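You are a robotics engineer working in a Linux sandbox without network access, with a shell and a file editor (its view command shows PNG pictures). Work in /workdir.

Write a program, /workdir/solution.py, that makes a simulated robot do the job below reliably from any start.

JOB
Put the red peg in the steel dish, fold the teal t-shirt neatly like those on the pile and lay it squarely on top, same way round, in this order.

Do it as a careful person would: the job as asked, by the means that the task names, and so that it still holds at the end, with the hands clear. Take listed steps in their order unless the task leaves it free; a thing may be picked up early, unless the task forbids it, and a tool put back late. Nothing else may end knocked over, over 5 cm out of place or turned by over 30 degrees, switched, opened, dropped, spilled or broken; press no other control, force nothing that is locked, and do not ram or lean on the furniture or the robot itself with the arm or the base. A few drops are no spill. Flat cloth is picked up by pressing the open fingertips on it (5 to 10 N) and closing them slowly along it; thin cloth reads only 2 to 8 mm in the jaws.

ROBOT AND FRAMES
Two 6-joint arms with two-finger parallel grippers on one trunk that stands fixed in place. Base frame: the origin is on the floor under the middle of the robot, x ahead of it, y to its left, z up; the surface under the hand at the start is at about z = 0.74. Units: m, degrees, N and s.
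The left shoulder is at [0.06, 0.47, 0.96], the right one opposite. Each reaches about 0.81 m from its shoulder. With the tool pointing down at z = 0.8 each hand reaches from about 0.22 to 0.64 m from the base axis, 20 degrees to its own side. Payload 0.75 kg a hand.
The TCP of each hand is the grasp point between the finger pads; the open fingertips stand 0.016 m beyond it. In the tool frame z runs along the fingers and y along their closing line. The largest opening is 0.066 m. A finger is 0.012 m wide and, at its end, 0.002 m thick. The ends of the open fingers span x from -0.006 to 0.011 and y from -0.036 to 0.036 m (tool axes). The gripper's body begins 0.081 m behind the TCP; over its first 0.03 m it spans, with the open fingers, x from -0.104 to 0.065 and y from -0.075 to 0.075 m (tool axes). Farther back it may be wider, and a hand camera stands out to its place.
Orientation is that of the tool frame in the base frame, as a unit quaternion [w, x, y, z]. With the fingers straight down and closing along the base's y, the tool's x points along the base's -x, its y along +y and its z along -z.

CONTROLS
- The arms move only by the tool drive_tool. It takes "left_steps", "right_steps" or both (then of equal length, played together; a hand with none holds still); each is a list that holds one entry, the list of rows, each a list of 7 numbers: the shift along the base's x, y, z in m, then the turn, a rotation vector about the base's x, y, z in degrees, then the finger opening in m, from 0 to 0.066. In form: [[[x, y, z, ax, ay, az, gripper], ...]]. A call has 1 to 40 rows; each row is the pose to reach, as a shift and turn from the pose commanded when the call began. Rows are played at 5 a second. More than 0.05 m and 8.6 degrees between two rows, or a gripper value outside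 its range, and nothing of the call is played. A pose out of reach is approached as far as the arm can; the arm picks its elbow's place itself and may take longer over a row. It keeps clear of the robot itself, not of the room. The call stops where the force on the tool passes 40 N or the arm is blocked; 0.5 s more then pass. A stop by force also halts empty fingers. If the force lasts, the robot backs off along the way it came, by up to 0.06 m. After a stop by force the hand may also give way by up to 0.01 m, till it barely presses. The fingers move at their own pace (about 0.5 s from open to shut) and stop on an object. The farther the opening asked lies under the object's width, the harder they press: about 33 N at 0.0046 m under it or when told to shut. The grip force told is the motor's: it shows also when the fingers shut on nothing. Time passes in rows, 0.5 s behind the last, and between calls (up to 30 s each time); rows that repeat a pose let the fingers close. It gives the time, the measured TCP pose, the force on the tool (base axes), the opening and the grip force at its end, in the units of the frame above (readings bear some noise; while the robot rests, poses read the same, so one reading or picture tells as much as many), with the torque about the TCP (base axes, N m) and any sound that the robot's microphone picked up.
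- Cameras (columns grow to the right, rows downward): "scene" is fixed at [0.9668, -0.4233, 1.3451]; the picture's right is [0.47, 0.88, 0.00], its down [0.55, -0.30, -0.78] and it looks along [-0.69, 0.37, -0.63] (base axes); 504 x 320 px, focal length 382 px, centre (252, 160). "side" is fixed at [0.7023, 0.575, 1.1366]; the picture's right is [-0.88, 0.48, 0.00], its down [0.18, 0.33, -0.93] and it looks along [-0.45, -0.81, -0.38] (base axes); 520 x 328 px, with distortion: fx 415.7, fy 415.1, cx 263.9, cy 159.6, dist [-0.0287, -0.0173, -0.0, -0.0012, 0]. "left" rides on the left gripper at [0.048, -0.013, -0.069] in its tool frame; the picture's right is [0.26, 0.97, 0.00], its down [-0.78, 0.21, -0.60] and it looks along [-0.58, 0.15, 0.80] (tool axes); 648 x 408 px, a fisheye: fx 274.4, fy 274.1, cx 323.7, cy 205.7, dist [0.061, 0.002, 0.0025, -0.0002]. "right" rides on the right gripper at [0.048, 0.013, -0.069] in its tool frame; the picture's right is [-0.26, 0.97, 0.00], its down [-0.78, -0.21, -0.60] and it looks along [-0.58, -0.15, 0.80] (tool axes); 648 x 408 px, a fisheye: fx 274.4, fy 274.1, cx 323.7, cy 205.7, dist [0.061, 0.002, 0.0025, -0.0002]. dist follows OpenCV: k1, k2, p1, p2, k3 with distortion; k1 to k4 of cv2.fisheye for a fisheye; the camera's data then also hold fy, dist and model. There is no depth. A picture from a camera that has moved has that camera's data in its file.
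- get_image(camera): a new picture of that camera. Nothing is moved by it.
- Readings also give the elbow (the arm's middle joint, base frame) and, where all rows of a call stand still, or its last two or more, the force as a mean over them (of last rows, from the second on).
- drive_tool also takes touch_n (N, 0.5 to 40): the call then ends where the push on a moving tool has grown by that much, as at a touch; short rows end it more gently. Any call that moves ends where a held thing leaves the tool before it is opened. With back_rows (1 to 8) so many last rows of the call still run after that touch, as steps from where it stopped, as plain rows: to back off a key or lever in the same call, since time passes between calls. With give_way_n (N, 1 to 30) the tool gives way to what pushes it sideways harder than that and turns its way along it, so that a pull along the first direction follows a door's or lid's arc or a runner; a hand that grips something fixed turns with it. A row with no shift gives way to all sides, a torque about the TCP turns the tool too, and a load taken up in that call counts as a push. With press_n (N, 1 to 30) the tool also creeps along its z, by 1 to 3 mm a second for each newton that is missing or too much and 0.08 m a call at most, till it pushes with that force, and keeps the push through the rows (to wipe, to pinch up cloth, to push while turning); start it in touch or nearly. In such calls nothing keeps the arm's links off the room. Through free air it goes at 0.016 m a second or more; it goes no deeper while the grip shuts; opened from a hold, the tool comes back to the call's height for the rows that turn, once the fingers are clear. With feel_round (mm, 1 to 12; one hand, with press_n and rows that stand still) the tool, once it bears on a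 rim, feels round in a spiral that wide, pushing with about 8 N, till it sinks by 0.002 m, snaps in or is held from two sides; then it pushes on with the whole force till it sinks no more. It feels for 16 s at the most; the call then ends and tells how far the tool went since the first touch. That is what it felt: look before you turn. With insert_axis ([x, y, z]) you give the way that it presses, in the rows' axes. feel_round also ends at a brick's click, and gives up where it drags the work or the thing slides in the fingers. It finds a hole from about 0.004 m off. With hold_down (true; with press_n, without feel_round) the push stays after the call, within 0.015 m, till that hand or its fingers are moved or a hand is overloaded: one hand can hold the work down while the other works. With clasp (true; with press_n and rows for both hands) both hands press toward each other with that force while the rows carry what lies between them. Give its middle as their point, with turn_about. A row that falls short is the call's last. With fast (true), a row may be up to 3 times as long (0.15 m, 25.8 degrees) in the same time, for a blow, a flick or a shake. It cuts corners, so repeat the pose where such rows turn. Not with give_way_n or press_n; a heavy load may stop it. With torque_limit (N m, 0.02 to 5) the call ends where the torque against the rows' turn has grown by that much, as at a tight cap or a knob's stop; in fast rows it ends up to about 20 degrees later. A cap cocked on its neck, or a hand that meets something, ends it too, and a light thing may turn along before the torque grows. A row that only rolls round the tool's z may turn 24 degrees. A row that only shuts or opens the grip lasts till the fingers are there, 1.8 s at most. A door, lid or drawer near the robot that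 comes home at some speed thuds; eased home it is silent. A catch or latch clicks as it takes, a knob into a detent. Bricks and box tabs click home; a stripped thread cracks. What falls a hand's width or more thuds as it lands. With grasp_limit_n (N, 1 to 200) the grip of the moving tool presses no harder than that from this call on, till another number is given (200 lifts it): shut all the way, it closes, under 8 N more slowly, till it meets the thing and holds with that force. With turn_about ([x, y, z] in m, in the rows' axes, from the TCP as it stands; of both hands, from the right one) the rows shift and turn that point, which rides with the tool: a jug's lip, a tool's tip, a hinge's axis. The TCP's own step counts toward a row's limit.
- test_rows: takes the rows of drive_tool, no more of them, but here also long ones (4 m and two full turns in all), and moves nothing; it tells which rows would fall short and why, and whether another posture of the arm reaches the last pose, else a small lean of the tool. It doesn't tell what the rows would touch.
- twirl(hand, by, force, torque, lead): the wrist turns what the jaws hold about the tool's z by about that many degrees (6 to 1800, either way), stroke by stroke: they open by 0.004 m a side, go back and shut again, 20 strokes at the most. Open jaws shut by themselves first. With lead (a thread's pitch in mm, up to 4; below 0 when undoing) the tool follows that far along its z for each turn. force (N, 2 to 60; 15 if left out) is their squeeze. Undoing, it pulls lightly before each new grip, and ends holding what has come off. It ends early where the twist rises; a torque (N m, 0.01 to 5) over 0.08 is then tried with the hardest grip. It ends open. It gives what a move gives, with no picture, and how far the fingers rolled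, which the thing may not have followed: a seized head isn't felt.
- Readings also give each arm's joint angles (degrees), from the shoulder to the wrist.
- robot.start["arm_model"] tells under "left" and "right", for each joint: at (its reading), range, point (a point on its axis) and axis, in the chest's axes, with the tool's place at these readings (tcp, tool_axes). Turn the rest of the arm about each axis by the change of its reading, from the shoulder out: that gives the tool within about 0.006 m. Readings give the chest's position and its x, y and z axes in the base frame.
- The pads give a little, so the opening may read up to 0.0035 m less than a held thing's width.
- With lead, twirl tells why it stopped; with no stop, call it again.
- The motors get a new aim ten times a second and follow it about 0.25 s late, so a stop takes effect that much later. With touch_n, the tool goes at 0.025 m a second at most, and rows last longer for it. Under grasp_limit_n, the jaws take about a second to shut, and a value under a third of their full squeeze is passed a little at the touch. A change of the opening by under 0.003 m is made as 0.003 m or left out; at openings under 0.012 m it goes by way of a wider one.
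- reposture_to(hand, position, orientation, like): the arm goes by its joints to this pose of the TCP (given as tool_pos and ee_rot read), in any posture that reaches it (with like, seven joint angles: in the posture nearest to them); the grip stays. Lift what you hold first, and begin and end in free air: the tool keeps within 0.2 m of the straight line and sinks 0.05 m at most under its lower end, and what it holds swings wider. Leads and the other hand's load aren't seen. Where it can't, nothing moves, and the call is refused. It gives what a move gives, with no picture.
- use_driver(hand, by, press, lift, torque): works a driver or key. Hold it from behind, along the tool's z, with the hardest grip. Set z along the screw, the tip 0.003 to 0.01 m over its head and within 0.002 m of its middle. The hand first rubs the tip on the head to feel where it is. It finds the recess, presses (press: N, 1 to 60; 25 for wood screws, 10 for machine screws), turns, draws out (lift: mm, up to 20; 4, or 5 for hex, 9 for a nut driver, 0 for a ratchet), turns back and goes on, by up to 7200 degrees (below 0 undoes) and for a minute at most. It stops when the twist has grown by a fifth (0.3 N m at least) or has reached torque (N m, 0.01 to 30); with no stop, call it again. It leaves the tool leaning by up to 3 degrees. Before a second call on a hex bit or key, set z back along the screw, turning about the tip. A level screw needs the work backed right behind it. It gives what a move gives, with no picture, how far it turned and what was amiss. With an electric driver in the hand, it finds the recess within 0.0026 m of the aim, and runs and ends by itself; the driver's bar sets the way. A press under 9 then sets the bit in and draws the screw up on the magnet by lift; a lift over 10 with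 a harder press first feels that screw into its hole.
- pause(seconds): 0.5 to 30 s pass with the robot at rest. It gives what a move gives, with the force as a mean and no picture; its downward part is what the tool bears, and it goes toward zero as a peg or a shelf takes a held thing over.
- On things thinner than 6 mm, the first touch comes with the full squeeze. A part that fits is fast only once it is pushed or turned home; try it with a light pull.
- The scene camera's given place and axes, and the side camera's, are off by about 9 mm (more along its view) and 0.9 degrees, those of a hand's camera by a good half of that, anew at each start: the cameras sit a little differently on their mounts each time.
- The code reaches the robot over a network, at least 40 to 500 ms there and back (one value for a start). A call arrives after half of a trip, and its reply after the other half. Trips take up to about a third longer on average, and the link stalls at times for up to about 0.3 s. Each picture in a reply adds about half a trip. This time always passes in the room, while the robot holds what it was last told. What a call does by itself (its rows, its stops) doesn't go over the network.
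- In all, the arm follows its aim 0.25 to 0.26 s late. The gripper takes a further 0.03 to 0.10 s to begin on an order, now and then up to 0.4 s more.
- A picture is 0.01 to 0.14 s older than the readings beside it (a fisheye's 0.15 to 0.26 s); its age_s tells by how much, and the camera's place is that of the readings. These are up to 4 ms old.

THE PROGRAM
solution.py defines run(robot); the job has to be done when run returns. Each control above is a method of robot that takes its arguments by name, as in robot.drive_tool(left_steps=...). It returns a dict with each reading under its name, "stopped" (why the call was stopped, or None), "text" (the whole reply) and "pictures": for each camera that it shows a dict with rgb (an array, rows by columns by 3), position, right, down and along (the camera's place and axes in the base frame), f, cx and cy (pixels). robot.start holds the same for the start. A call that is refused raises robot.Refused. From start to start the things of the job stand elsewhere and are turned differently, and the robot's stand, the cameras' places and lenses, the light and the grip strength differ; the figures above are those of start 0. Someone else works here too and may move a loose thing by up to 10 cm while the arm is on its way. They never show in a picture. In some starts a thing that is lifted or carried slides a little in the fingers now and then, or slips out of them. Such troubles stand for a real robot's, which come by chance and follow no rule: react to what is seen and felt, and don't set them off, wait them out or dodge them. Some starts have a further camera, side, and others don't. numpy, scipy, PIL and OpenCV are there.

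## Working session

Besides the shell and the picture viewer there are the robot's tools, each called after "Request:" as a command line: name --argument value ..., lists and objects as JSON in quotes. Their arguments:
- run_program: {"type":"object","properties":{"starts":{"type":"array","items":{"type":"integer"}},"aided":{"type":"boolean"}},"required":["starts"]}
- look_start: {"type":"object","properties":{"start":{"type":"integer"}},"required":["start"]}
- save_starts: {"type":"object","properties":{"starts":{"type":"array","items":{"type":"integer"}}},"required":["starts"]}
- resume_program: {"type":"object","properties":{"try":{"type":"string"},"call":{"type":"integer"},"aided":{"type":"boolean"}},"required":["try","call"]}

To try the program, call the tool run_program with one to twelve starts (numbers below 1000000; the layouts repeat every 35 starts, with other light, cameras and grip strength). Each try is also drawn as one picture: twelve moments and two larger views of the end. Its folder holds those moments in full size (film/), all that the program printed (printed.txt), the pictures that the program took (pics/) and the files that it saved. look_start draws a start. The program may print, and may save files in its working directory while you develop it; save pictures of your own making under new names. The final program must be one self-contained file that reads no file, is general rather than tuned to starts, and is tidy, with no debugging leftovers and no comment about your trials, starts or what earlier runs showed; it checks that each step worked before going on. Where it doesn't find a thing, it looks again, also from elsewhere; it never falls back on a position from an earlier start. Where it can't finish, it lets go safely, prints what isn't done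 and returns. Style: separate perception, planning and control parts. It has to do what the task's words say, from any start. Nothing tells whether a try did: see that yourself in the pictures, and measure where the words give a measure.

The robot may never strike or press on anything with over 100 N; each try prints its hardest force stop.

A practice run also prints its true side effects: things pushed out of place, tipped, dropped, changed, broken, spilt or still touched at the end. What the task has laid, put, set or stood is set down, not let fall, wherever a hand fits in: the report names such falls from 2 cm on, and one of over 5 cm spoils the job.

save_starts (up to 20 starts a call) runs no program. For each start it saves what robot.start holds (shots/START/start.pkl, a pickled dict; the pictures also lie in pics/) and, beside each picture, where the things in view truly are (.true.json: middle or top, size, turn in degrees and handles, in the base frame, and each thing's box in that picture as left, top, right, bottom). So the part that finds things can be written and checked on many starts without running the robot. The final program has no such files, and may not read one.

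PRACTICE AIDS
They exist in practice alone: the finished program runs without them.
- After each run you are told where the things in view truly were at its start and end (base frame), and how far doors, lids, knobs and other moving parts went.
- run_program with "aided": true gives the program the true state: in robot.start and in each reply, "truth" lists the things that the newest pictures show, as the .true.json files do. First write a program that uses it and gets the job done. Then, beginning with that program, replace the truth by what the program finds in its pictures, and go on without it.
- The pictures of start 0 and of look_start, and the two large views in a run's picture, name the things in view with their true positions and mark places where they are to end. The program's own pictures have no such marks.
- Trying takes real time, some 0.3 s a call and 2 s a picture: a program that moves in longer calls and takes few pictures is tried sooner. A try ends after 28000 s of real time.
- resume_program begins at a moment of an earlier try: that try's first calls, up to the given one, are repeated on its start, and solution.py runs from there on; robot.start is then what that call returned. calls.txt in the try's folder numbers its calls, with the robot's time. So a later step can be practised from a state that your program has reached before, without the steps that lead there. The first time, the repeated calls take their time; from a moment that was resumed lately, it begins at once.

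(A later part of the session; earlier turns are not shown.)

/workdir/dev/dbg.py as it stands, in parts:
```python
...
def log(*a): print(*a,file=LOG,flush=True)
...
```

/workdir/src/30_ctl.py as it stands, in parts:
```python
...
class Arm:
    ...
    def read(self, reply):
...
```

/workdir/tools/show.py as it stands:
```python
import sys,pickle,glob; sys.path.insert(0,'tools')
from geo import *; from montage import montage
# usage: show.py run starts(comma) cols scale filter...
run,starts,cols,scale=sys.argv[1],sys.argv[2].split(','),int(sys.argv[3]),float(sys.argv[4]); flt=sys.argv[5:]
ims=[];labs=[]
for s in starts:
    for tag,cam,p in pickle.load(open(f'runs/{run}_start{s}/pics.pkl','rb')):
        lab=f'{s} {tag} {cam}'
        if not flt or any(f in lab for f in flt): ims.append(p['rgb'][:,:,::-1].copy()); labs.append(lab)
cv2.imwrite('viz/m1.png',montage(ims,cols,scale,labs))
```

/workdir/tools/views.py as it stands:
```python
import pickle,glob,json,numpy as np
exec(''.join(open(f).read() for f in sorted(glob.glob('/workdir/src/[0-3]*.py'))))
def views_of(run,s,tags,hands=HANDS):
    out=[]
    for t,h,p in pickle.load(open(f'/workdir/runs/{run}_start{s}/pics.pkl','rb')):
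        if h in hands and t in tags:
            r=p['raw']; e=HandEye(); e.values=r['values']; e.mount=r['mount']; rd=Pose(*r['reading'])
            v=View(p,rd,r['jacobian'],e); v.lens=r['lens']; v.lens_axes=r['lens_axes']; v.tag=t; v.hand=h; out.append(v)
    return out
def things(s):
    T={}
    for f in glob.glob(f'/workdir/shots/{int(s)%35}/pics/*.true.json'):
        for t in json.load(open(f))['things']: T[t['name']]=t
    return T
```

View /workdir/viz/m1.png

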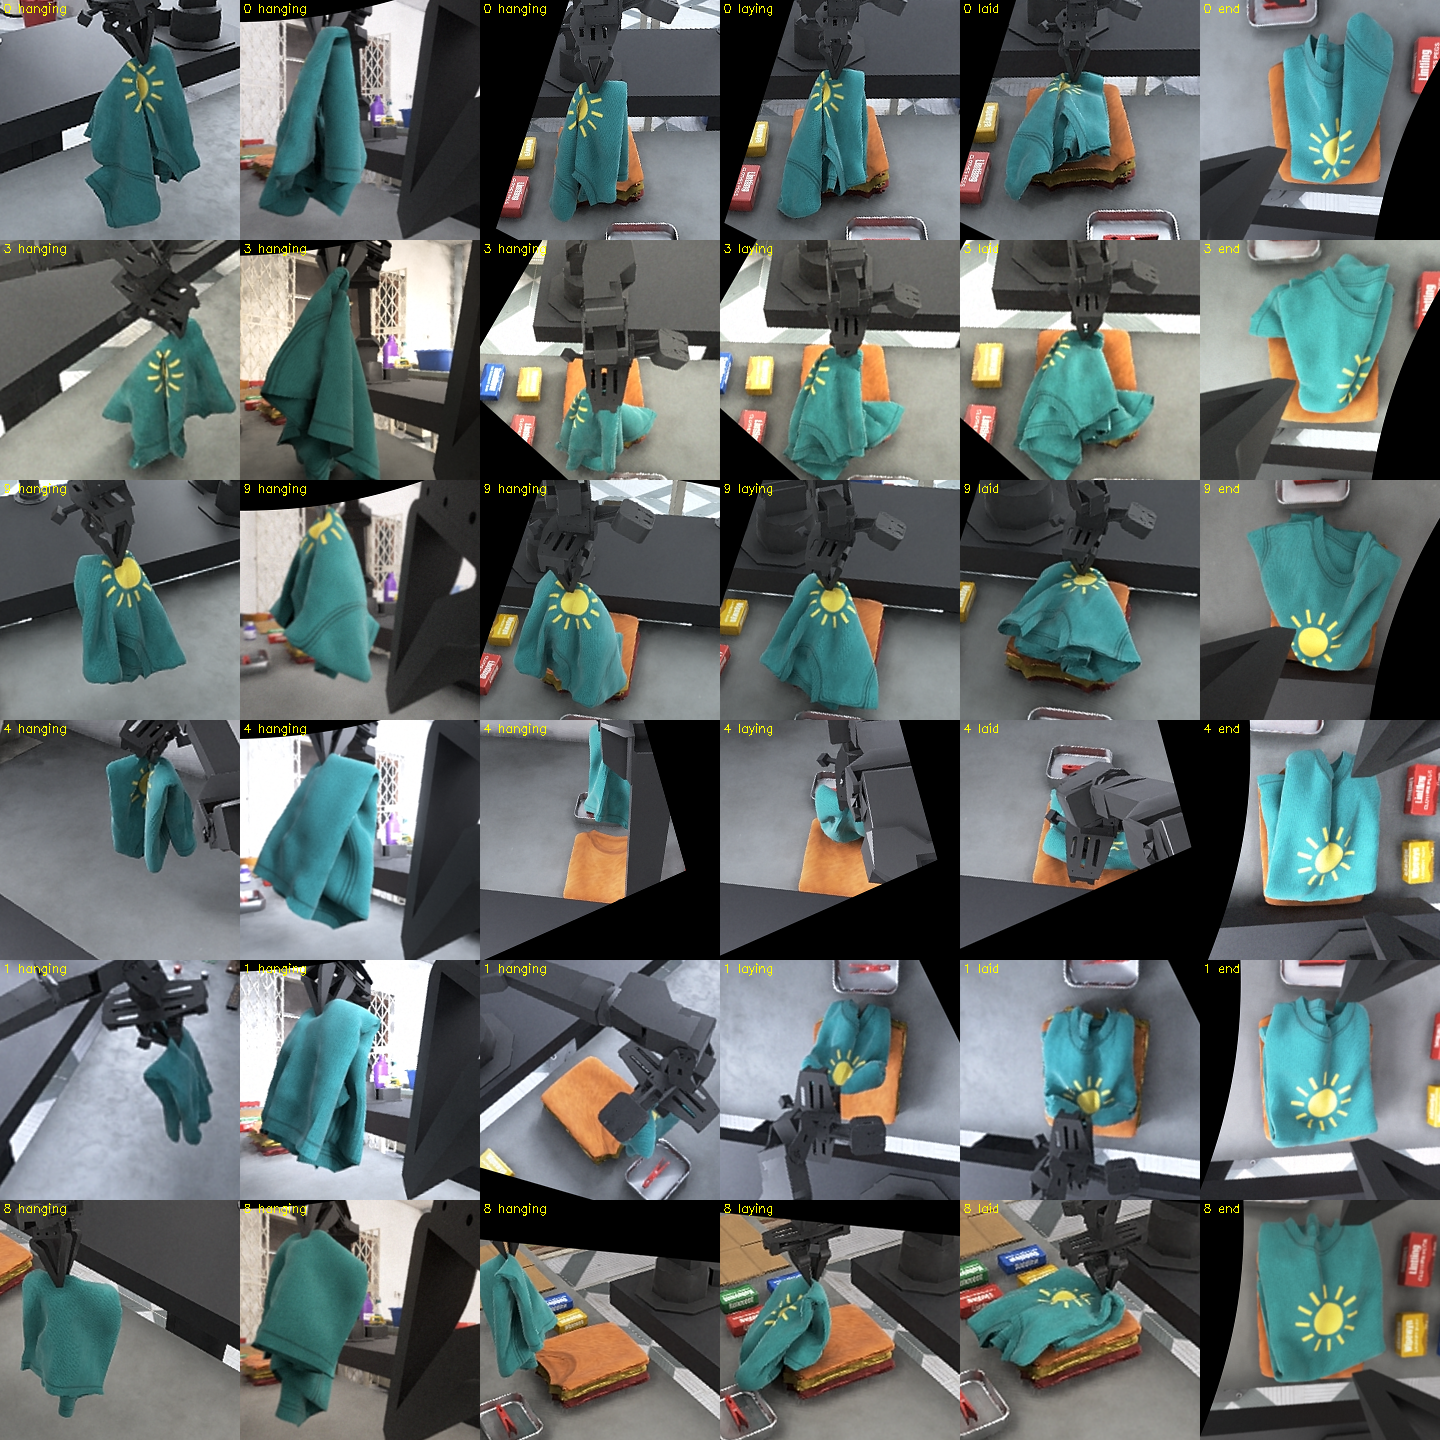

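```bash
cd /workdir && python3 tools/crop.py 012 4,1,2,5,8,10 4 360 end:right:0:P,0.03,0.16 end:right:1:P,0.03,0.16; for s in 4 1 2 5 8 10; do echo "--- $s"; grep -A100 '== half hover' runs/012_start$s/log.txt | grep -E 'SHIRT|dragged|THINGS|local|MISS|!!|UNR|ROLL|PLATE' ; grep -B1 -E '== (half pinch|bundle pinch|hanging|laid)' runs/012_start$s/log.txt | grep tip; done
```

```text
--- 4
  local left [10. -6.]
  local right [3. 3.]
  SHIRT [0.077 0.002] 4.9 {'left': [0.071, 0.068], 'right': [-0.102, -0.108]} q 0.99
  dragged [-0.183  0.005] guess 0.243 far [0.523 0.019]
  SHIRT [ 0.068 -0.026] 5.9 {'left': [0.085, 0.092], 'right': [-0.078, -0.088], 'waist': [0.234, 0.242]} q 0.78
  THINGS peg ([0.508, -0.354], 92) dish ([0.514, -0.348], 88) pile (([0.29, -0.405], -2), array([0.185, 0.233, 0.786]))
  local right [-2. -3.]
  !! False None ["right hand out of reach, approached as far as the arm can: row 8 (row 8: the arm would meet the robot's body; short by 0.004 m and 0.0 degrees)"]
  !! False None ["right hand out of reach, approached as far as the arm can: row 6 (row 6: the arm would meet the robot's body; short by 0.011 m and 0.0 degrees)"]
t=132.9 right tip [ 0.305 -0.051  0.747] err [ 4. 10. -3.] dR [ 1.1 -0.4  0. ] F [-9.7 -9.8 11.6] w 0.0043
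t=162.7 right tip [0.343 0.007 0.748] err [ 5.  4. -4.] dR [ 1.1 -0.5 -0.5] F [-13.9 -19.   11.4] w 0.0067
t=166.8 right tip [0.427 0.017 1.023] err [10.  6. -6.] dR [-0.2  0.4 -0.2] F [-1.5  0.  -7.3] w 0.0043
--- 1
  local left [ 2. -4.]
  local right [-2.  3.]
  SHIRT [ 0.08  -0.042] 10.5 {'left': [0.082, 0.086], 'right': [-0.081, -0.092]} q 1.0
  dragged [-0.189 -0.023] guess 0.24 far [0.517 0.037]
  SHIRT [ 0.091 -0.064] 14.1 {'left': [0.082, 0.09], 'right': [-0.081, -0.089], 'waist': [0.231, 0.237]} q 0.67
  THINGS peg ([0.554, -0.359], -88) dish ([0.557, -0.349], 88) pile (([0.362, -0.347], -2), array([0.182, 0.224, 0.789]))
  local right [-2. -0.]
t=134.1 right tip [ 0.304 -0.039  0.745] err [ 2. 13. -5.] dR [ 1.3 -0.8  0.5] F [-10.4 -12.   12.2] w 0.0056
t=164.1 right tip [0.36  0.011 0.748] err [ 1.  7. -4.] dR [ 1.  -0.7  0.5] F [-14.8 -20.1  12. ] w 0.0081
t=168.1 right tip [0.445 0.031 1.009] err [  8.   7. -12.] dR [-1.  -0.1 -0.1] F [21.  30.1  8.2] w 0.0074
t=186.2 right tip [ 0.293 -0.348  0.827] err [-2. -3.  7.] dR [-0.6  0.3  0.2] F [ 2.1 -0.8  8.4] w 0.0065
--- 2
  PLATE left [0.236 0.071 0.813]
  local left [22.  7.]
  local right [30.  1.]
  SHIRT [ 0.072 -0.042] 9.1 {'left': [0.07, 0.104], 'right': [-0.085, -0.108]} q 1.0
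  dragged [-0.166 -0.029] guess 0.236 far [0.509 0.025]
  SHIRT [ 0.07  -0.037] 6.9 {'left': [0.081, 0.107], 'right': [-0.078, -0.094], 'waist': [0.229, 0.242]} q 0.7
  THINGS peg ([0.545, -0.361], 88) dish ([0.554, -0.355], 88) pile (([0.338, -0.418], -1), array([0.186, 0.225, 0.788]))
  local right [ -1. -27.]
t=135.3 right tip [ 0.298 -0.064  0.745] err [-3.  4. -5.] dR [ 0.  -0.2  0.6] F [-8.7 -8.7 11.2] w 0.0059
t=166.8 right tip [ 0.331 -0.017  0.746] err [ 2. 11. -5.] dR [ 1.  -0.9  1. ] F [-11.3 -14.   11.5] w 0.004
t=170.8 right tip [ 0.415 -0.005  1.031] err [ 7. 13. -5.] dR [-0.1 -0.3  0.6] F [ 1.8  3.9 -5.6] w 0.0038
t=189.0 right tip [ 0.252 -0.418  0.824] err [-3. -1.  4.] dR [ 0.   0.5 -0.1] F [-2.1  1.   4.8] w 0.0034
--- 5
  PLATE left [0.229 0.08  0.813]
  !! False None ["left hand out of reach, approached as far as the arm can: row 19 (row 19: the arm would meet the robot's body; short by 0.006 m and 3.0 degrees)"]
  local left [34. 12.]
  local right [26.  6.]
  SHIRT [ 0.076 -0.04 ] 9.7 {'left': [0.078, 0.091], 'right': [-0.061, -0.098]} q 0.98
  dragged [-0.159 -0.015] guess 0.238 far [0.51  0.031]
  SHIRT [ 0.082 -0.049] 10.9 {'left': [0.088, 0.093], 'right': [-0.083, -0.085], 'waist': [0.231, 0.239]} q 0.67
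  THINGS peg ([0.504, -0.297], 92) dish ([0.511, -0.289], 92) pile (([0.302, -0.355], 355), array([0.175, 0.229, 0.802]))
  local right [ -0. -18.]
t=159.9 right tip [ 0.293 -0.048  0.743] err [-2.  6. -7.] dR [ 0.3 -0.2  0.3] F [-11.8 -11.9  13. ] w 0.0042
t=198.6 right tip [ 0.346 -0.005  0.747] err [ 1.  7. -4.] dR [ 1.  -0.6  0.3] F [-14.5 -19.1  11.4] w 0.0056
t=203.1 right tip [0.43  0.014 1.021] err [ 6. 11. -5.] dR [0.4 0.3 0.3] F [-2.   0.1 -8.1] w 0.005
t=224.6 right tip [ 0.226 -0.352  0.823] err [-2. -4.  3.] dR [-0.6  0.3  0.5] F [-0.2  3.1  9.1] w 0.0046
--- 8
  local left [ 5. -3.]
  local right [-0.  1.]
  !! False None ["left hand out of reach, approached as far as the arm can: row 1 (row 1: the arm would meet the robot's body; short by 0.004 m and 0.0 degrees)"]
  SHIRT [ 0.096 -0.025] 10.9 {'left': [0.076, 0.058], 'right': [-0.087, -0.122]} q 1.0
  dragged [-0.163  0.002] guess 0.234 far [0.538 0.026]
  SHIRT [ 0.141 -0.121] 22.8 {'left': [0.082, 0.086], 'right': [-0.086, -0.091], 'waist': [0.216, 0.222]} q 0.55
  THINGS peg ([0.566, -0.362], 89) dish ([0.565, -0.346], 88) pile (([0.359, -0.419], 356), array([0.19, 0.23, 0.79]))
  local right [  8. -12.]
t=124.8 right tip [ 0.306 -0.05   0.751] err [ 7. 12.  1.] dR [ 1.4 -0.9 -0.3] F [-10.7 -10.5  12.3] w 0.0042
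t=152.4 right tip [ 0.385 -0.03   0.751] err [ 2.  5. -1.] dR [ 0.7 -0.5  0.2] F [-15.2 -16.7  12.2] w 0.0078
t=156.5 right tip [0.464 0.002 1.037] err [ 8.  6. -9.] dR [-0.4  0.2  0.6] F [20.6 25.2  9.5] w 0.0069
t=174.1 right tip [ 0.271 -0.415  0.827] err [-4. -1.  7.] dR [-0.3 -0.2 -0.5] F [9.7 1.5 0.2] w 0.0066
--- 10
  local left [ 14. -13.]
  local right [-3.  0.]
  SHIRT [0.07 0.01] 3.9 {'left': [0.076, 0.076], 'right': [-0.101, -0.089]} q 0.95
  dragged [-0.196  0.012] guess 0.254 far [0.514 0.033]
  SHIRT [ 0.07  -0.034] 8.7 {'left': [0.08, 0.093], 'right': [-0.077, -0.082], 'waist': [0.229, 0.241]} q 0.67
  THINGS peg ([0.503, -0.299], 88) dish ([0.503, -0.295], 88) pile (([0.307, -0.351], -1), array([0.182, 0.228, 0.795]))
  local right [ -7. -14.]
t=129.7 right tip [ 0.311 -0.045  0.746] err [ 4. 12. -4.] dR [ 1.1 -0.6  0.6] F [-11.  -10.6  12.8] w 0.005
t=158.9 right tip [0.33  0.005 0.747] err [ 0.  8. -5.] dR [ 1.2 -0.6  0.2] F [-12.4 -16.4  12.4] w 0.0072
t=162.9 right tip [0.415 0.014 1.02 ] err [  7.   6. -11.] dR [-0.7  0.5  0. ] F [16.8 22.   5.8] w 0.0064
t=180.1 right tip [ 0.227 -0.352  0.825] err [-4. -2.  5.] dR [-0.6  0.4 -0.1] F [-1.3  0.5  8.2] w 0.006
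```

View /workdir/viz/m1.png

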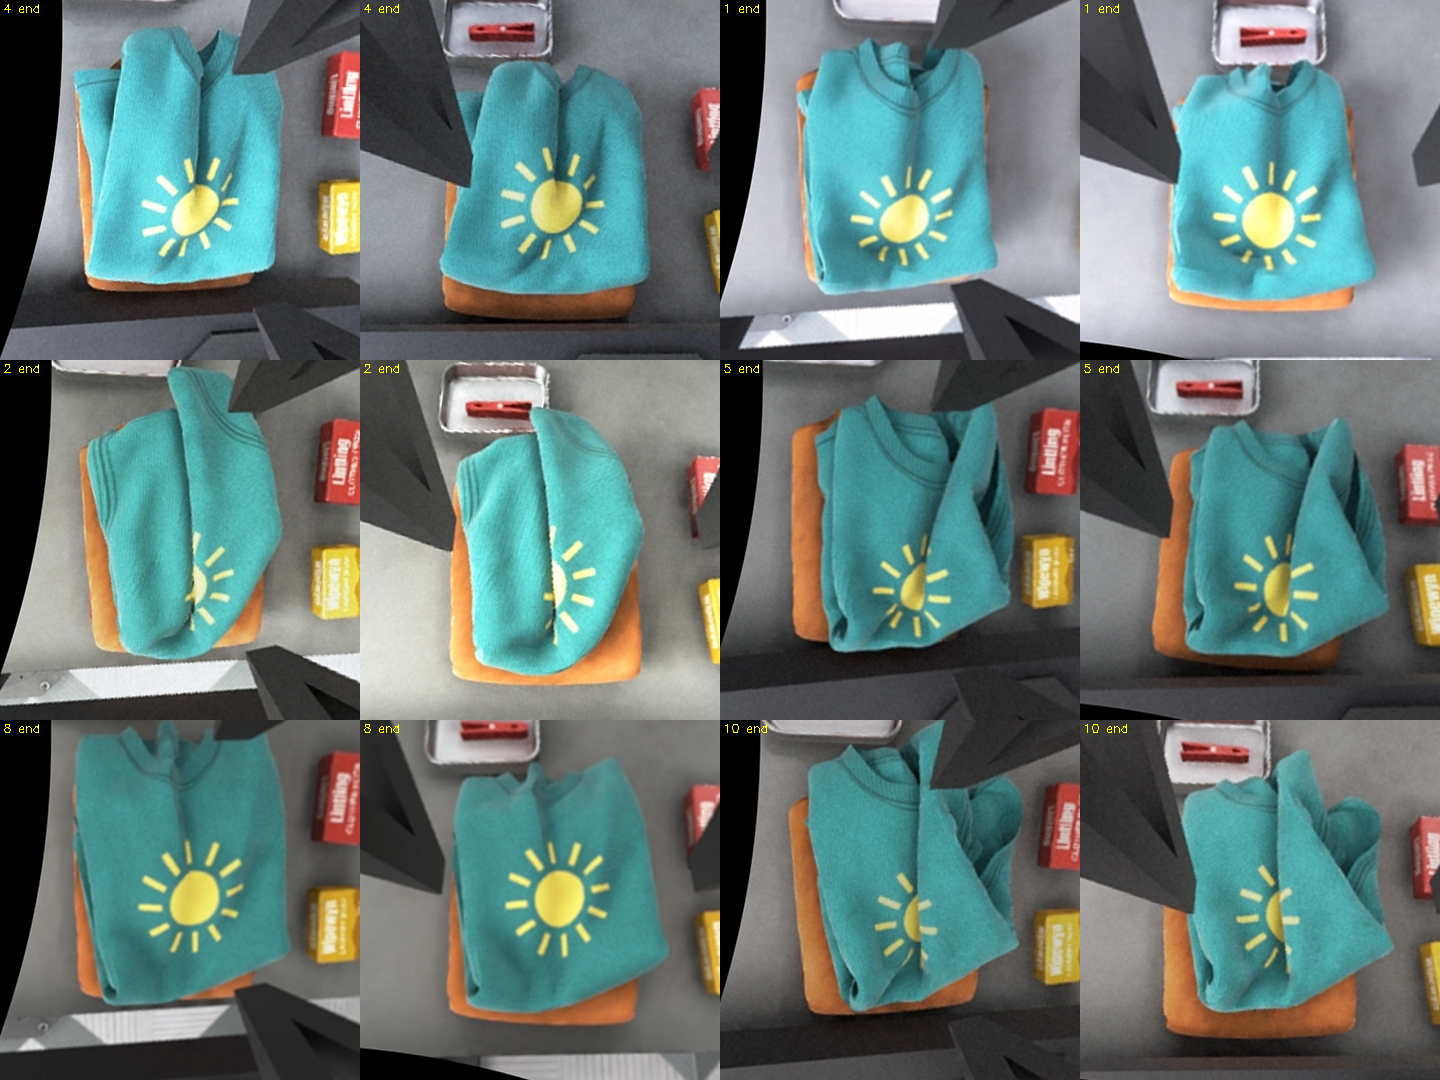

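```bash
cd /workdir && python3 tools/top.py 012 0,3,6,7,9,11,4,1,2,5,8,10 3 0.85 0.18,0.46,-0.17,0.38 far; for s in 0 3 6 7 9 11 4 1 2 5 8 10; do echo -n "$s "; grep -A3 -E '== (far|strip)$' runs/012_start$s/log.txt | grep SHIRT | tr '\n' ' '; echo; done; python3 -c "
import pickle
print(pickle.load(open('shots/0/start.pkl','rb'))['arm_model']['left']['range'])"
```

```text
0   SHIRT [ 0.329 -0.11 ] 89.3 {'left': [0.069, 0.077], 'right': [-0.091, -0.108]} q 0.85   SHIRT [ 0.693 -0.034] 173.1 {'left': [0.076, 0.075], 'right': [-0.089, -0.107]} q 0.82 
3   SHIRT [ 0.341 -0.113] 89.2 {'left': [0.078, 0.094], 'right': [-0.092, -0.107]} q 0.85   SHIRT [ 0.694 -0.033] 172.9 {'left': [0.084, 0.091], 'right': [-0.088, -0.103]} q 0.82 
6   SHIRT [ 0.338 -0.104] 89.4 {'left': [0.08, 0.076], 'right': [-0.086, -0.108]} q 0.89   SHIRT [ 0.688 -0.032] 174.8 {'left': [0.084, 0.065], 'right': [-0.086, -0.116]} q 0.89 
7   SHIRT [ 0.327 -0.115] 85.7 {'left': [0.068, 0.071], 'right': [-0.093, -0.114]} q 0.71   SHIRT [ 0.682 -0.037] 175.8 {'left': [0.063, 0.061], 'right': [-0.101, -0.127]} q 0.9 
9   SHIRT [ 0.336 -0.126] 84.1 {'left': [0.075, 0.1], 'right': [-0.084, -0.088]} q 0.86   SHIRT [ 0.686 -0.029] 174.2 {'left': [0.084, 0.097], 'right': [-0.077, -0.088]} q 0.87 
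11   SHIRT [ 0.323 -0.114] 87.5 {'left': [0.068, 0.079], 'right': [-0.084, -0.103]} q 0.9   SHIRT [ 0.7   -0.027] 173.7 {'left': [0.078, 0.084], 'right': [-0.075, -0.099]} q 0.91 
4   SHIRT [ 0.327 -0.112] 85.9 {'left': [0.072, 0.076], 'right': [-0.088, -0.112]} q 0.88   SHIRT [0.26  0.016] 6.2 {'left': [0.07, 0.063], 'right': [-0.101, -0.105]} q 0.7 
1   SHIRT [ 0.328 -0.118] 87.5 {'left': [0.074, 0.092], 'right': [-0.078, -0.099]} q 0.88   SHIRT [0.264 0.007] 8.0 {'left': [0.081, 0.082], 'right': [-0.08, -0.087]} q 0.78 
2   SHIRT [ 0.345 -0.111] 85.4 {'left': [0.069, 0.099], 'right': [-0.088, -0.118]} q 0.83   SHIRT [0.235 0.002] 5.3 {'left': [0.069, 0.102], 'right': [-0.085, -0.108]} q 0.83 
5   SHIRT [ 0.342 -0.104] 82.6 {'left': [0.079, 0.099], 'right': [-0.07, -0.091]} q 0.83   SHIRT [ 0.232 -0.005] 7.3 {'left': [0.079, 0.092], 'right': [-0.061, -0.1]} q 0.82 
8   SHIRT [ 0.327 -0.113] 89.0 {'left': [0.074, 0.076], 'right': [-0.09, -0.114]} q 0.84   SHIRT [0.256 0.004] 10.7 {'left': [0.077, 0.058], 'right': [-0.088, -0.124]} q 0.84 
10   SHIRT [ 0.357 -0.116] 87.0 {'left': [0.069, 0.084], 'right': [-0.09, -0.104]} q 0.72   SHIRT [0.266 0.019] 6.1 {'left': [0.075, 0.069], 'right': [-0.099, -0.083]} q 0.65 
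[[-175.0, 175.0], [-104.0, 70.0], [0.0, 0.0], [2.0, 178.0], [-175.0, 175.0], [-105.0, 126.0], [-175.0, 175.0]]
```

View /workdir/viz/m1.png

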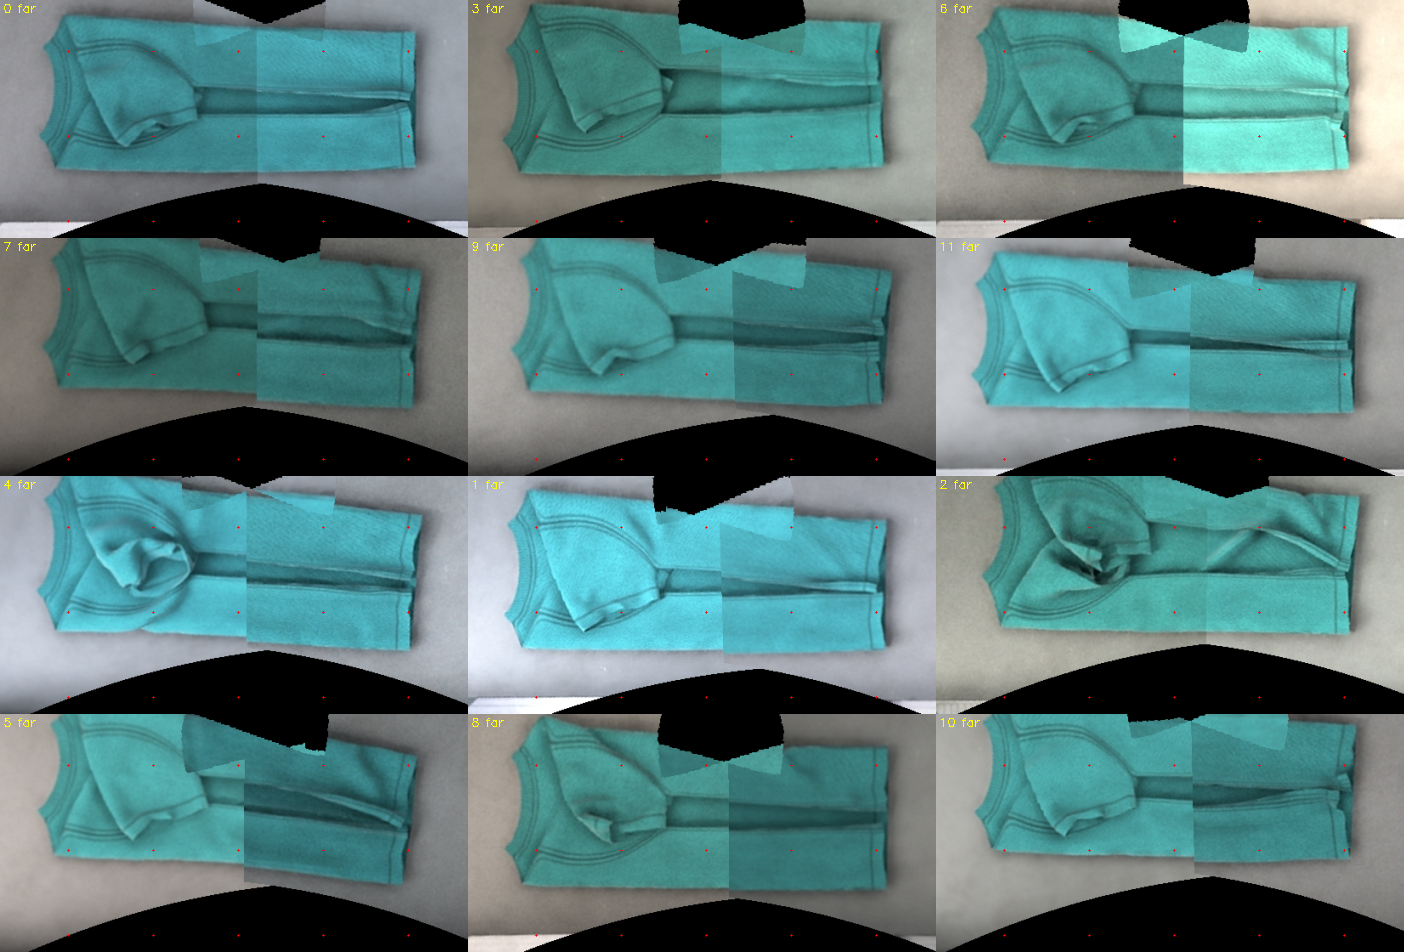

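```bash
cd /workdir && cat > tools/perr.py <<'EOF'
import sys,re,glob,numpy as np
SH={'left':np.array([.06,.47]),'right':np.array([.06,-.47])}
R={}
for f in sorted(glob.glob(f'runs/{sys.argv[1]}_start*/log.txt')):
    L=open(f).read().split('\n')
    for i,l in enumerate(L):
        if l.startswith('==') and l.endswith(('pinch','over')):
            for h in SH:
                rows=[x for x in L[max(0,i-10):i] if f' {h} tip' in x]
                if len(rows)<2 or h not in L[i-1]+L[i-2] or (l.startswith('== bundle') and h=='left'): continue
                out=[]
                for x in rows[-2:]:
                    tip,err=[np.array(m.split(),float) for m in re.findall(r'\[([^\]]*)\]',x)[:2]]
                    r=tip[:2]-SH[h]; n=np.linalg.norm(r); r/=n
                    out+=[err[:2]@r,err[1]*r[0]-err[0]*r[1],err[2]]
                R.setdefault((l,h),[]).append([n*1000]+out+[float(x.split()[-1])*1000])
for k,v in R.items(): v=np.array(v); print(k,len(v),'reach,before(rad,tan,z),after(rad,tan,z),w',v.mean(0).round(1),'sd',v.std(0).round(1))
EOF
python3 tools/perr.py 012; python3 tools/show.py 012 2,5,4,1 4 0.55 'far pinch' 'far over'
```

```text
('== near hover', 'right') 12 reach,before(rad,tan,z),after(rad,tan,z),w [479.2 -12.2   2.4   2.8   2.6   3.5  24.2  65.9] sd [1.9 2.4 1.8 3.2 1.9 1.6 7.4 0.2]
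('== near pinch', 'left') 12 reach,before(rad,tan,z),after(rad,tan,z),w [ 3.459e+02  1.200e+00  3.000e-01  1.800e+00  1.200e+00 -1.300e+00
  0.000e+00  3.200e+00] sd [4.1 2.2 0.8 1.5 4.3 1.5 2.8 0.8]
('== near pinch', 'right') 12 reach,before(rad,tan,z),after(rad,tan,z),w [505.6   0.   -0.6   0.8   4.9   4.   -2.8   3.8] sd [7.  2.4 0.9 1.6 4.1 1.5 2.  0.8]
('== near over', 'left') 12 reach,before(rad,tan,z),after(rad,tan,z),w [526.5  -1.8  -3.7  -3.5  -3.2  -0.8  -5.4   2.8] sd [4.5 4.8 2.  1.5 1.2 1.1 1.8 0.9]
('== near over', 'right') 12 reach,before(rad,tan,z),after(rad,tan,z),w [ 5.458e+02  1.000e-01  4.500e+00  8.000e-01 -2.800e+00  1.700e+00
 -6.200e+00  3.400e+00] sd [2.5 4.8 1.7 0.9 1.4 0.7 2.  0.8]
('== far hover', 'left') 12 reach,before(rad,tan,z),after(rad,tan,z),w [411.2   5.2  -1.5  -3.    3.5  -1.6  -3.6  65.9] sd [3.6 1.8 1.3 1.4 1.3 1.9 1.3 0.1]
('== far hover', 'right') 12 reach,before(rad,tan,z),after(rad,tan,z),w [483.5   4.8  -1.5   6.5   5.    0.9   1.8  65.9] sd [2.2 1.9 1.8 2.7 1.5 1.5 1.9 0.2]
('== far pinch', 'left') 12 reach,before(rad,tan,z),after(rad,tan,z),w [ 5.861e+02 -6.000e-01  1.500e+00 -2.000e-01  1.760e+01 -7.700e+00
 -4.900e+00  3.400e+00] sd [15.6  2.1  1.   2.   2.8  2.   2.8  1. ]
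('== far pinch', 'right') 12 reach,before(rad,tan,z),after(rad,tan,z),w [578.9  -2.4  -0.6  -1.7  16.    0.6  -4.3   3.4] sd [10.1  1.   1.1  1.1  2.9  2.1  1.6  0.8]
('== far over', 'left') 12 reach,before(rad,tan,z),after(rad,tan,z),w [ 3.908e+02 -1.700e+00  2.600e+00  4.200e+00 -2.100e+00  3.000e-01
  5.700e+00  3.300e+00] sd [13.   3.5  1.4  3.4  1.1  1.   1.4  1. ]
('== far over', 'right') 12 reach,before(rad,tan,z),after(rad,tan,z),w [ 4.961e+02 -1.300e+00 -2.600e+00  3.000e+00 -1.000e-01 -9.000e-01
  4.900e+00  3.300e+00] sd [6.3 3.6 1.7 3.4 1.6 0.8 2.4 0.8]
('== half hover', 'left') 14 reach,before(rad,tan,z),after(rad,tan,z),w [ 5.004e+02 -2.100e+00 -4.000e-01 -9.000e-01  3.400e+00 -1.000e+00
  5.500e+00  5.930e+01] sd [27.9  6.9  3.3  1.4  2.8  2.8  3.  16.2]
('== half hover', 'right') 16 reach,before(rad,tan,z),after(rad,tan,z),w [436.4  -1.2   1.1  -0.5   1.9   0.5   5.8  54.4] sd [28.9  9.6  2.8  3.1  2.8  3.1  2.9 19.9]
('== half pinch', 'left') 14 reach,before(rad,tan,z),after(rad,tan,z),w [ 4.564e+02  5.000e-01 -2.000e-01  8.000e-01  5.700e+00 -4.500e+00
 -2.200e+00  2.500e+00] sd [14.5  1.8  1.3  1.1  4.2  2.3  2.9  1.7]
('== half pinch', 'right') 16 reach,before(rad,tan,z),after(rad,tan,z),w [ 4.924e+02 -6.000e-01  7.000e-01 -2.000e-01  1.010e+01  4.100e+00
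 -4.300e+00  2.600e+00] sd [13.   1.6  1.1  0.9  4.2  2.1  2.2  1.9]
('== half over', 'left') 12 reach,before(rad,tan,z),after(rad,tan,z),w [574.5   3.8   2.8   1.9  -6.4  -2.7  -5.    2.4] sd [25.7  4.4  1.5  2.4  2.   1.3  3.   0.8]
('== half over', 'right') 12 reach,before(rad,tan,z),after(rad,tan,z),w [574.    7.3  -3.4   4.6  -5.3   3.2  -5.9   3. ] sd [21.5  4.7  2.5  1.4  2.3  1.2  2.7  1.4]
('== bundle hover', 'right') 12 reach,before(rad,tan,z),after(rad,tan,z),w [489.9   1.9   0.9   7.9  -1.5   3.5  -2.2  65.8] sd [18.5  1.   1.4  1.4  1.6  1.4  1.4  0.2]
('== bundle pinch', 'right') 12 reach,before(rad,tan,z),after(rad,tan,z),w [ 5.458e+02 -2.600e+00 -9.000e-01 -3.000e-01  6.800e+00  3.300e+00
 -4.400e+00  6.600e+00] sd [29.4  1.8  1.   1.8  1.8  2.2  2.3  1.6]
```

View /workdir/viz/m1.png

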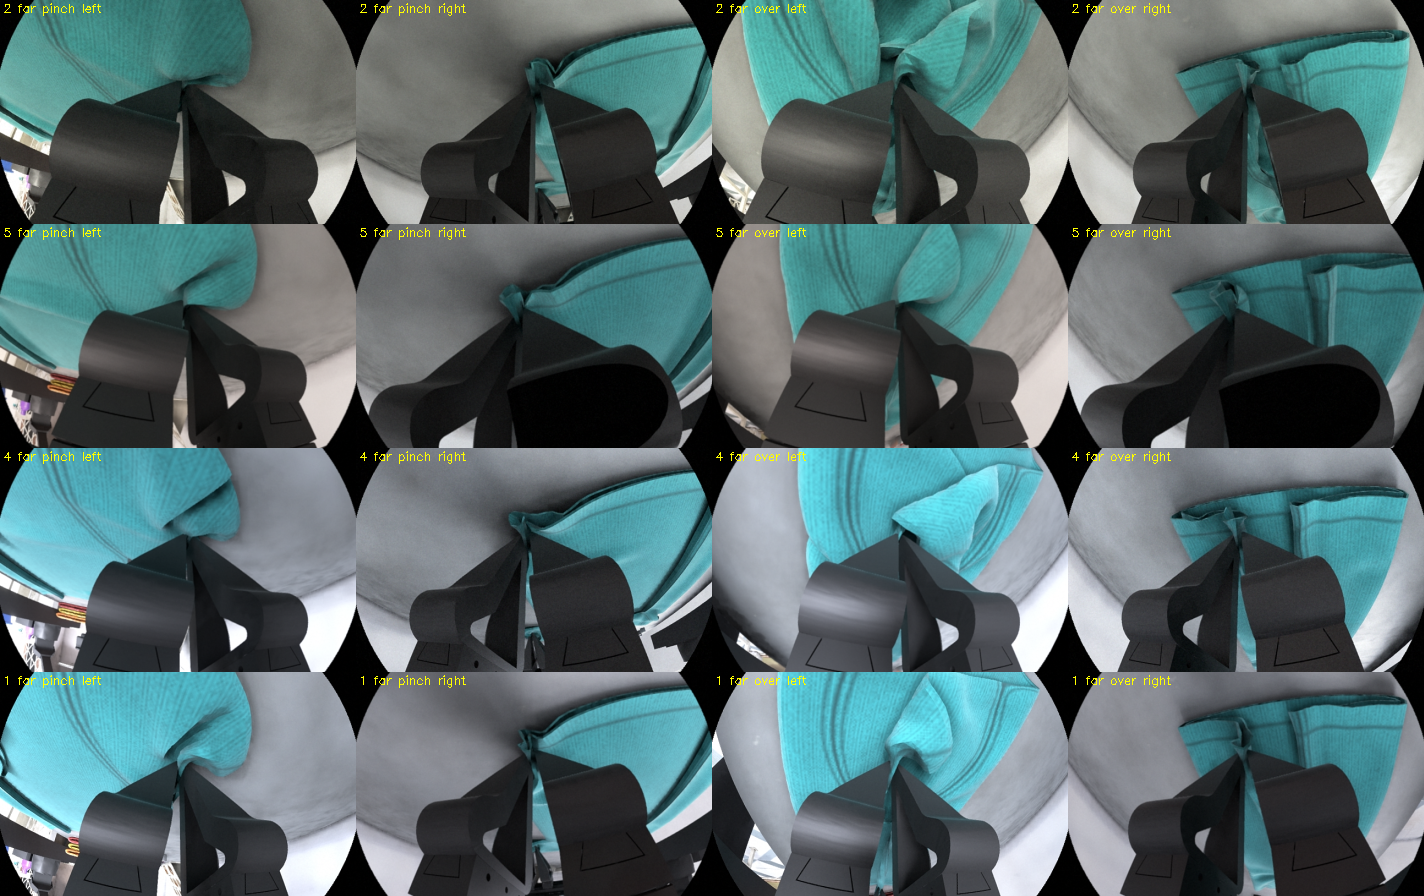

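```bash
cd /workdir && python3 tools/top.py 012 2,5,4,10 4 0.55 0.18,0.76,-0.2,0.42 rot near slid far; for s in 2 5; do sed -n '/== far hover/,/== far$/p' runs/012_start$s/log.txt | cut -c1-150; done
```

```text
== far hover
t=92.0 left tip [0.581 0.173 0.793] err [-5.  4. -5.] dR [-1.   2.3 -0.1] F [-27.6  11.8   1.8] w 0.0659
t=92.0 right tip [ 0.505 -0.105  0.795] err [ 0. -1. -1.] dR [1.2 1.6 0.4] F [-16.7 -11.7   3.1] w 0.0659
  local left [12.  1.]
  local right [-2. -2.]
t=94.0 left tip [0.597 0.17  0.769] err [-1.  0. -3.] dR [-0.8  1.2  0.1] F [-32.4  11.5   3. ] w 0.0448
t=94.0 right tip [ 0.505 -0.106  0.773] err [2. 0. 2.] dR [-0.   0.1  0.2] F [-4.8 -4.3  4. ] w 0.045
t=94.8 left tip [0.603 0.171 0.761] err [ 5.  1. -1.] dR [-0.5 -0.8  0.1] F [ 9.2 -4.4  4. ] w 0.0448
t=94.8 right tip [ 0.503 -0.106  0.759] err [-0. -0. -2.] dR [-0.2  0.2  0.5] F [3.1 1.8 5.1] w 0.045
t=95.9 left tip [0.602 0.17  0.754] err [4. 1. 3.] dR [-0.4 -0.7  0.3] F [ 8.4 -3.4  4.1] w 0.0448
t=95.9 right tip [ 0.501 -0.106  0.747] err [-3.  0. -2.] dR [-0.   0.2  0.5] F [4.  0.8 5.4] w 0.045
t=99.2 left tip [0.587 0.157 0.747] err [ 11. -13.  -3.] dR [-1.4 -2.1  0.5] F [25.5 -8.6  8.4] w 0.0025
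t=99.2 right tip [ 0.491 -0.096  0.745] err [ 9.  6. -4.] dR [ 1.8 -1.4 -0.8] F [15.4  6.8 11.2] w 0.0046
== far pinch
t=101.5 left tip [0.467 0.183 0.828] err [-3.  5.  2.] dR [ 1.2  0.3 -0.4] F [ 18.4 -10.2  -5. ] w 0.0023
t=101.5 right tip [ 0.426 -0.102  0.789] err [-5. -6.  2.] dR [-0.7  0.6  0. ] F [13.4 12.1 -5.5] w 0.0044
t=103.4 left tip [0.365 0.185 0.759] err [-1.  1.  5.] dR [ 0.2 -0.5 -0.5] F [ 4.1 -3.8  5.4] w 0.0023
t=103.4 right tip [ 0.381 -0.088  0.755] err [1. 1. 1.] dR [-0.2 -0.1  0.4] F [2.8 2.6 4.7] w 0.0044
== far over
t=106.2 left tip [0.339 0.178 0.819] err [ 4. -6.  3.] dR [-0.2 -0.   0.1] F [-1.1  3.3 -7.8] w 0.0143
t=106.2 right tip [ 0.35  -0.085  0.818] err [0. 3. 2.] dR [0.6 0.2 0. ] F [-1.3 -0.9 -7.7] w 0.0143
== far
== far hover
t=108.1 left tip [0.582 0.17  0.789] err [-3.  1. -8.] dR [-1.2  2.3 -0.5] F [-26.8   9.3   2.2] w 0.0659
t=108.1 right tip [ 0.484 -0.096  0.795] err [-1. -0. -0.] dR [1.4 1.6 0.2] F [-18.7 -15.2   3. ] w 0.0659
  local left [ 6. 11.]
  local right [ 3. -0.]
t=110.9 left tip [0.587 0.181 0.759] err [ -5.   2. -13.] dR [-0.4  1.3 -0.1] F [ 9.4 -4.   2.7] w 0.0499
t=110.9 right tip [ 0.485 -0.101  0.767] err [-3. -5. -4.] dR [-0.1  1.1 -1. ] F [5.  2.4 5.2] w 0.0499
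t=112.0 left tip [0.589 0.183 0.758] err [-3.  3. -4.] dR [0.  0.9 0. ] F [-25.6  10.1   4.3] w 0.0499
t=112.0 right tip [ 0.484 -0.1    0.756] err [-4. -4. -4.] dR [-0.3  1.  -0.1] F [-6.7 -7.2  4.5] w 0.0499
t=113.3 left tip [0.593 0.182 0.751] err [1. 2. 1.] dR [-0.2  0.2  0.3] F [-4.1  3.5  5. ] w 0.0499
t=113.3 right tip [ 0.486 -0.099  0.747] err [-2. -2. -2.] dR [-0.2  0.3  0.3] F [-7.3 -7.   5.7] w 0.0499
t=116.8 left tip [0.582 0.162 0.745] err [ 14. -19.  -5.] dR [-1.5 -3.   0.6] F [23.3 -5.9  6.6] w 0.0034
t=116.8 right tip [ 0.476 -0.083  0.743] err [12. 10. -6.] dR [ 1.9 -2.3 -0.3] F [18.8 11.7  8.6] w 0.0029
== far pinch
t=119.9 left tip [0.474 0.191 0.832] err [ 6.  3. 11.] dR [ 0.9 -0.8 -0.7] F [16.  -9.2 -4.1] w 0.0034
t=119.9 right tip [ 0.421 -0.085  0.785] err [2. 2. 2.] dR [-0.6 -0.9  1.2] F [15.5 17.4 -5.1] w 0.0029
t=122.1 left tip [0.366 0.195 0.762] err [-3.  1.  8.] dR [ 0.3 -0.4 -0.7] F [ 1.9 -2.9  6.5] w 0.0034
t=122.1 right tip [ 0.374 -0.081  0.758] err [ 0. -1.  4.] dR [-0.  -0.2  0.4] F [4.7 4.2 5.9] w 0.0029
== far over
t=125.8 left tip [0.341 0.193 0.822] err [ 3. -4.  6.] dR [-0.5 -0.2  0.2] F [ 1.4 -1.4 -8.9] w 0.0142
t=125.8 right tip [ 0.345 -0.073  0.817] err [1. 3. 1.] dR [-0.1  0.5  0.2] F [-0.1 -2.6 -9.6] w 0.0138
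== far
```

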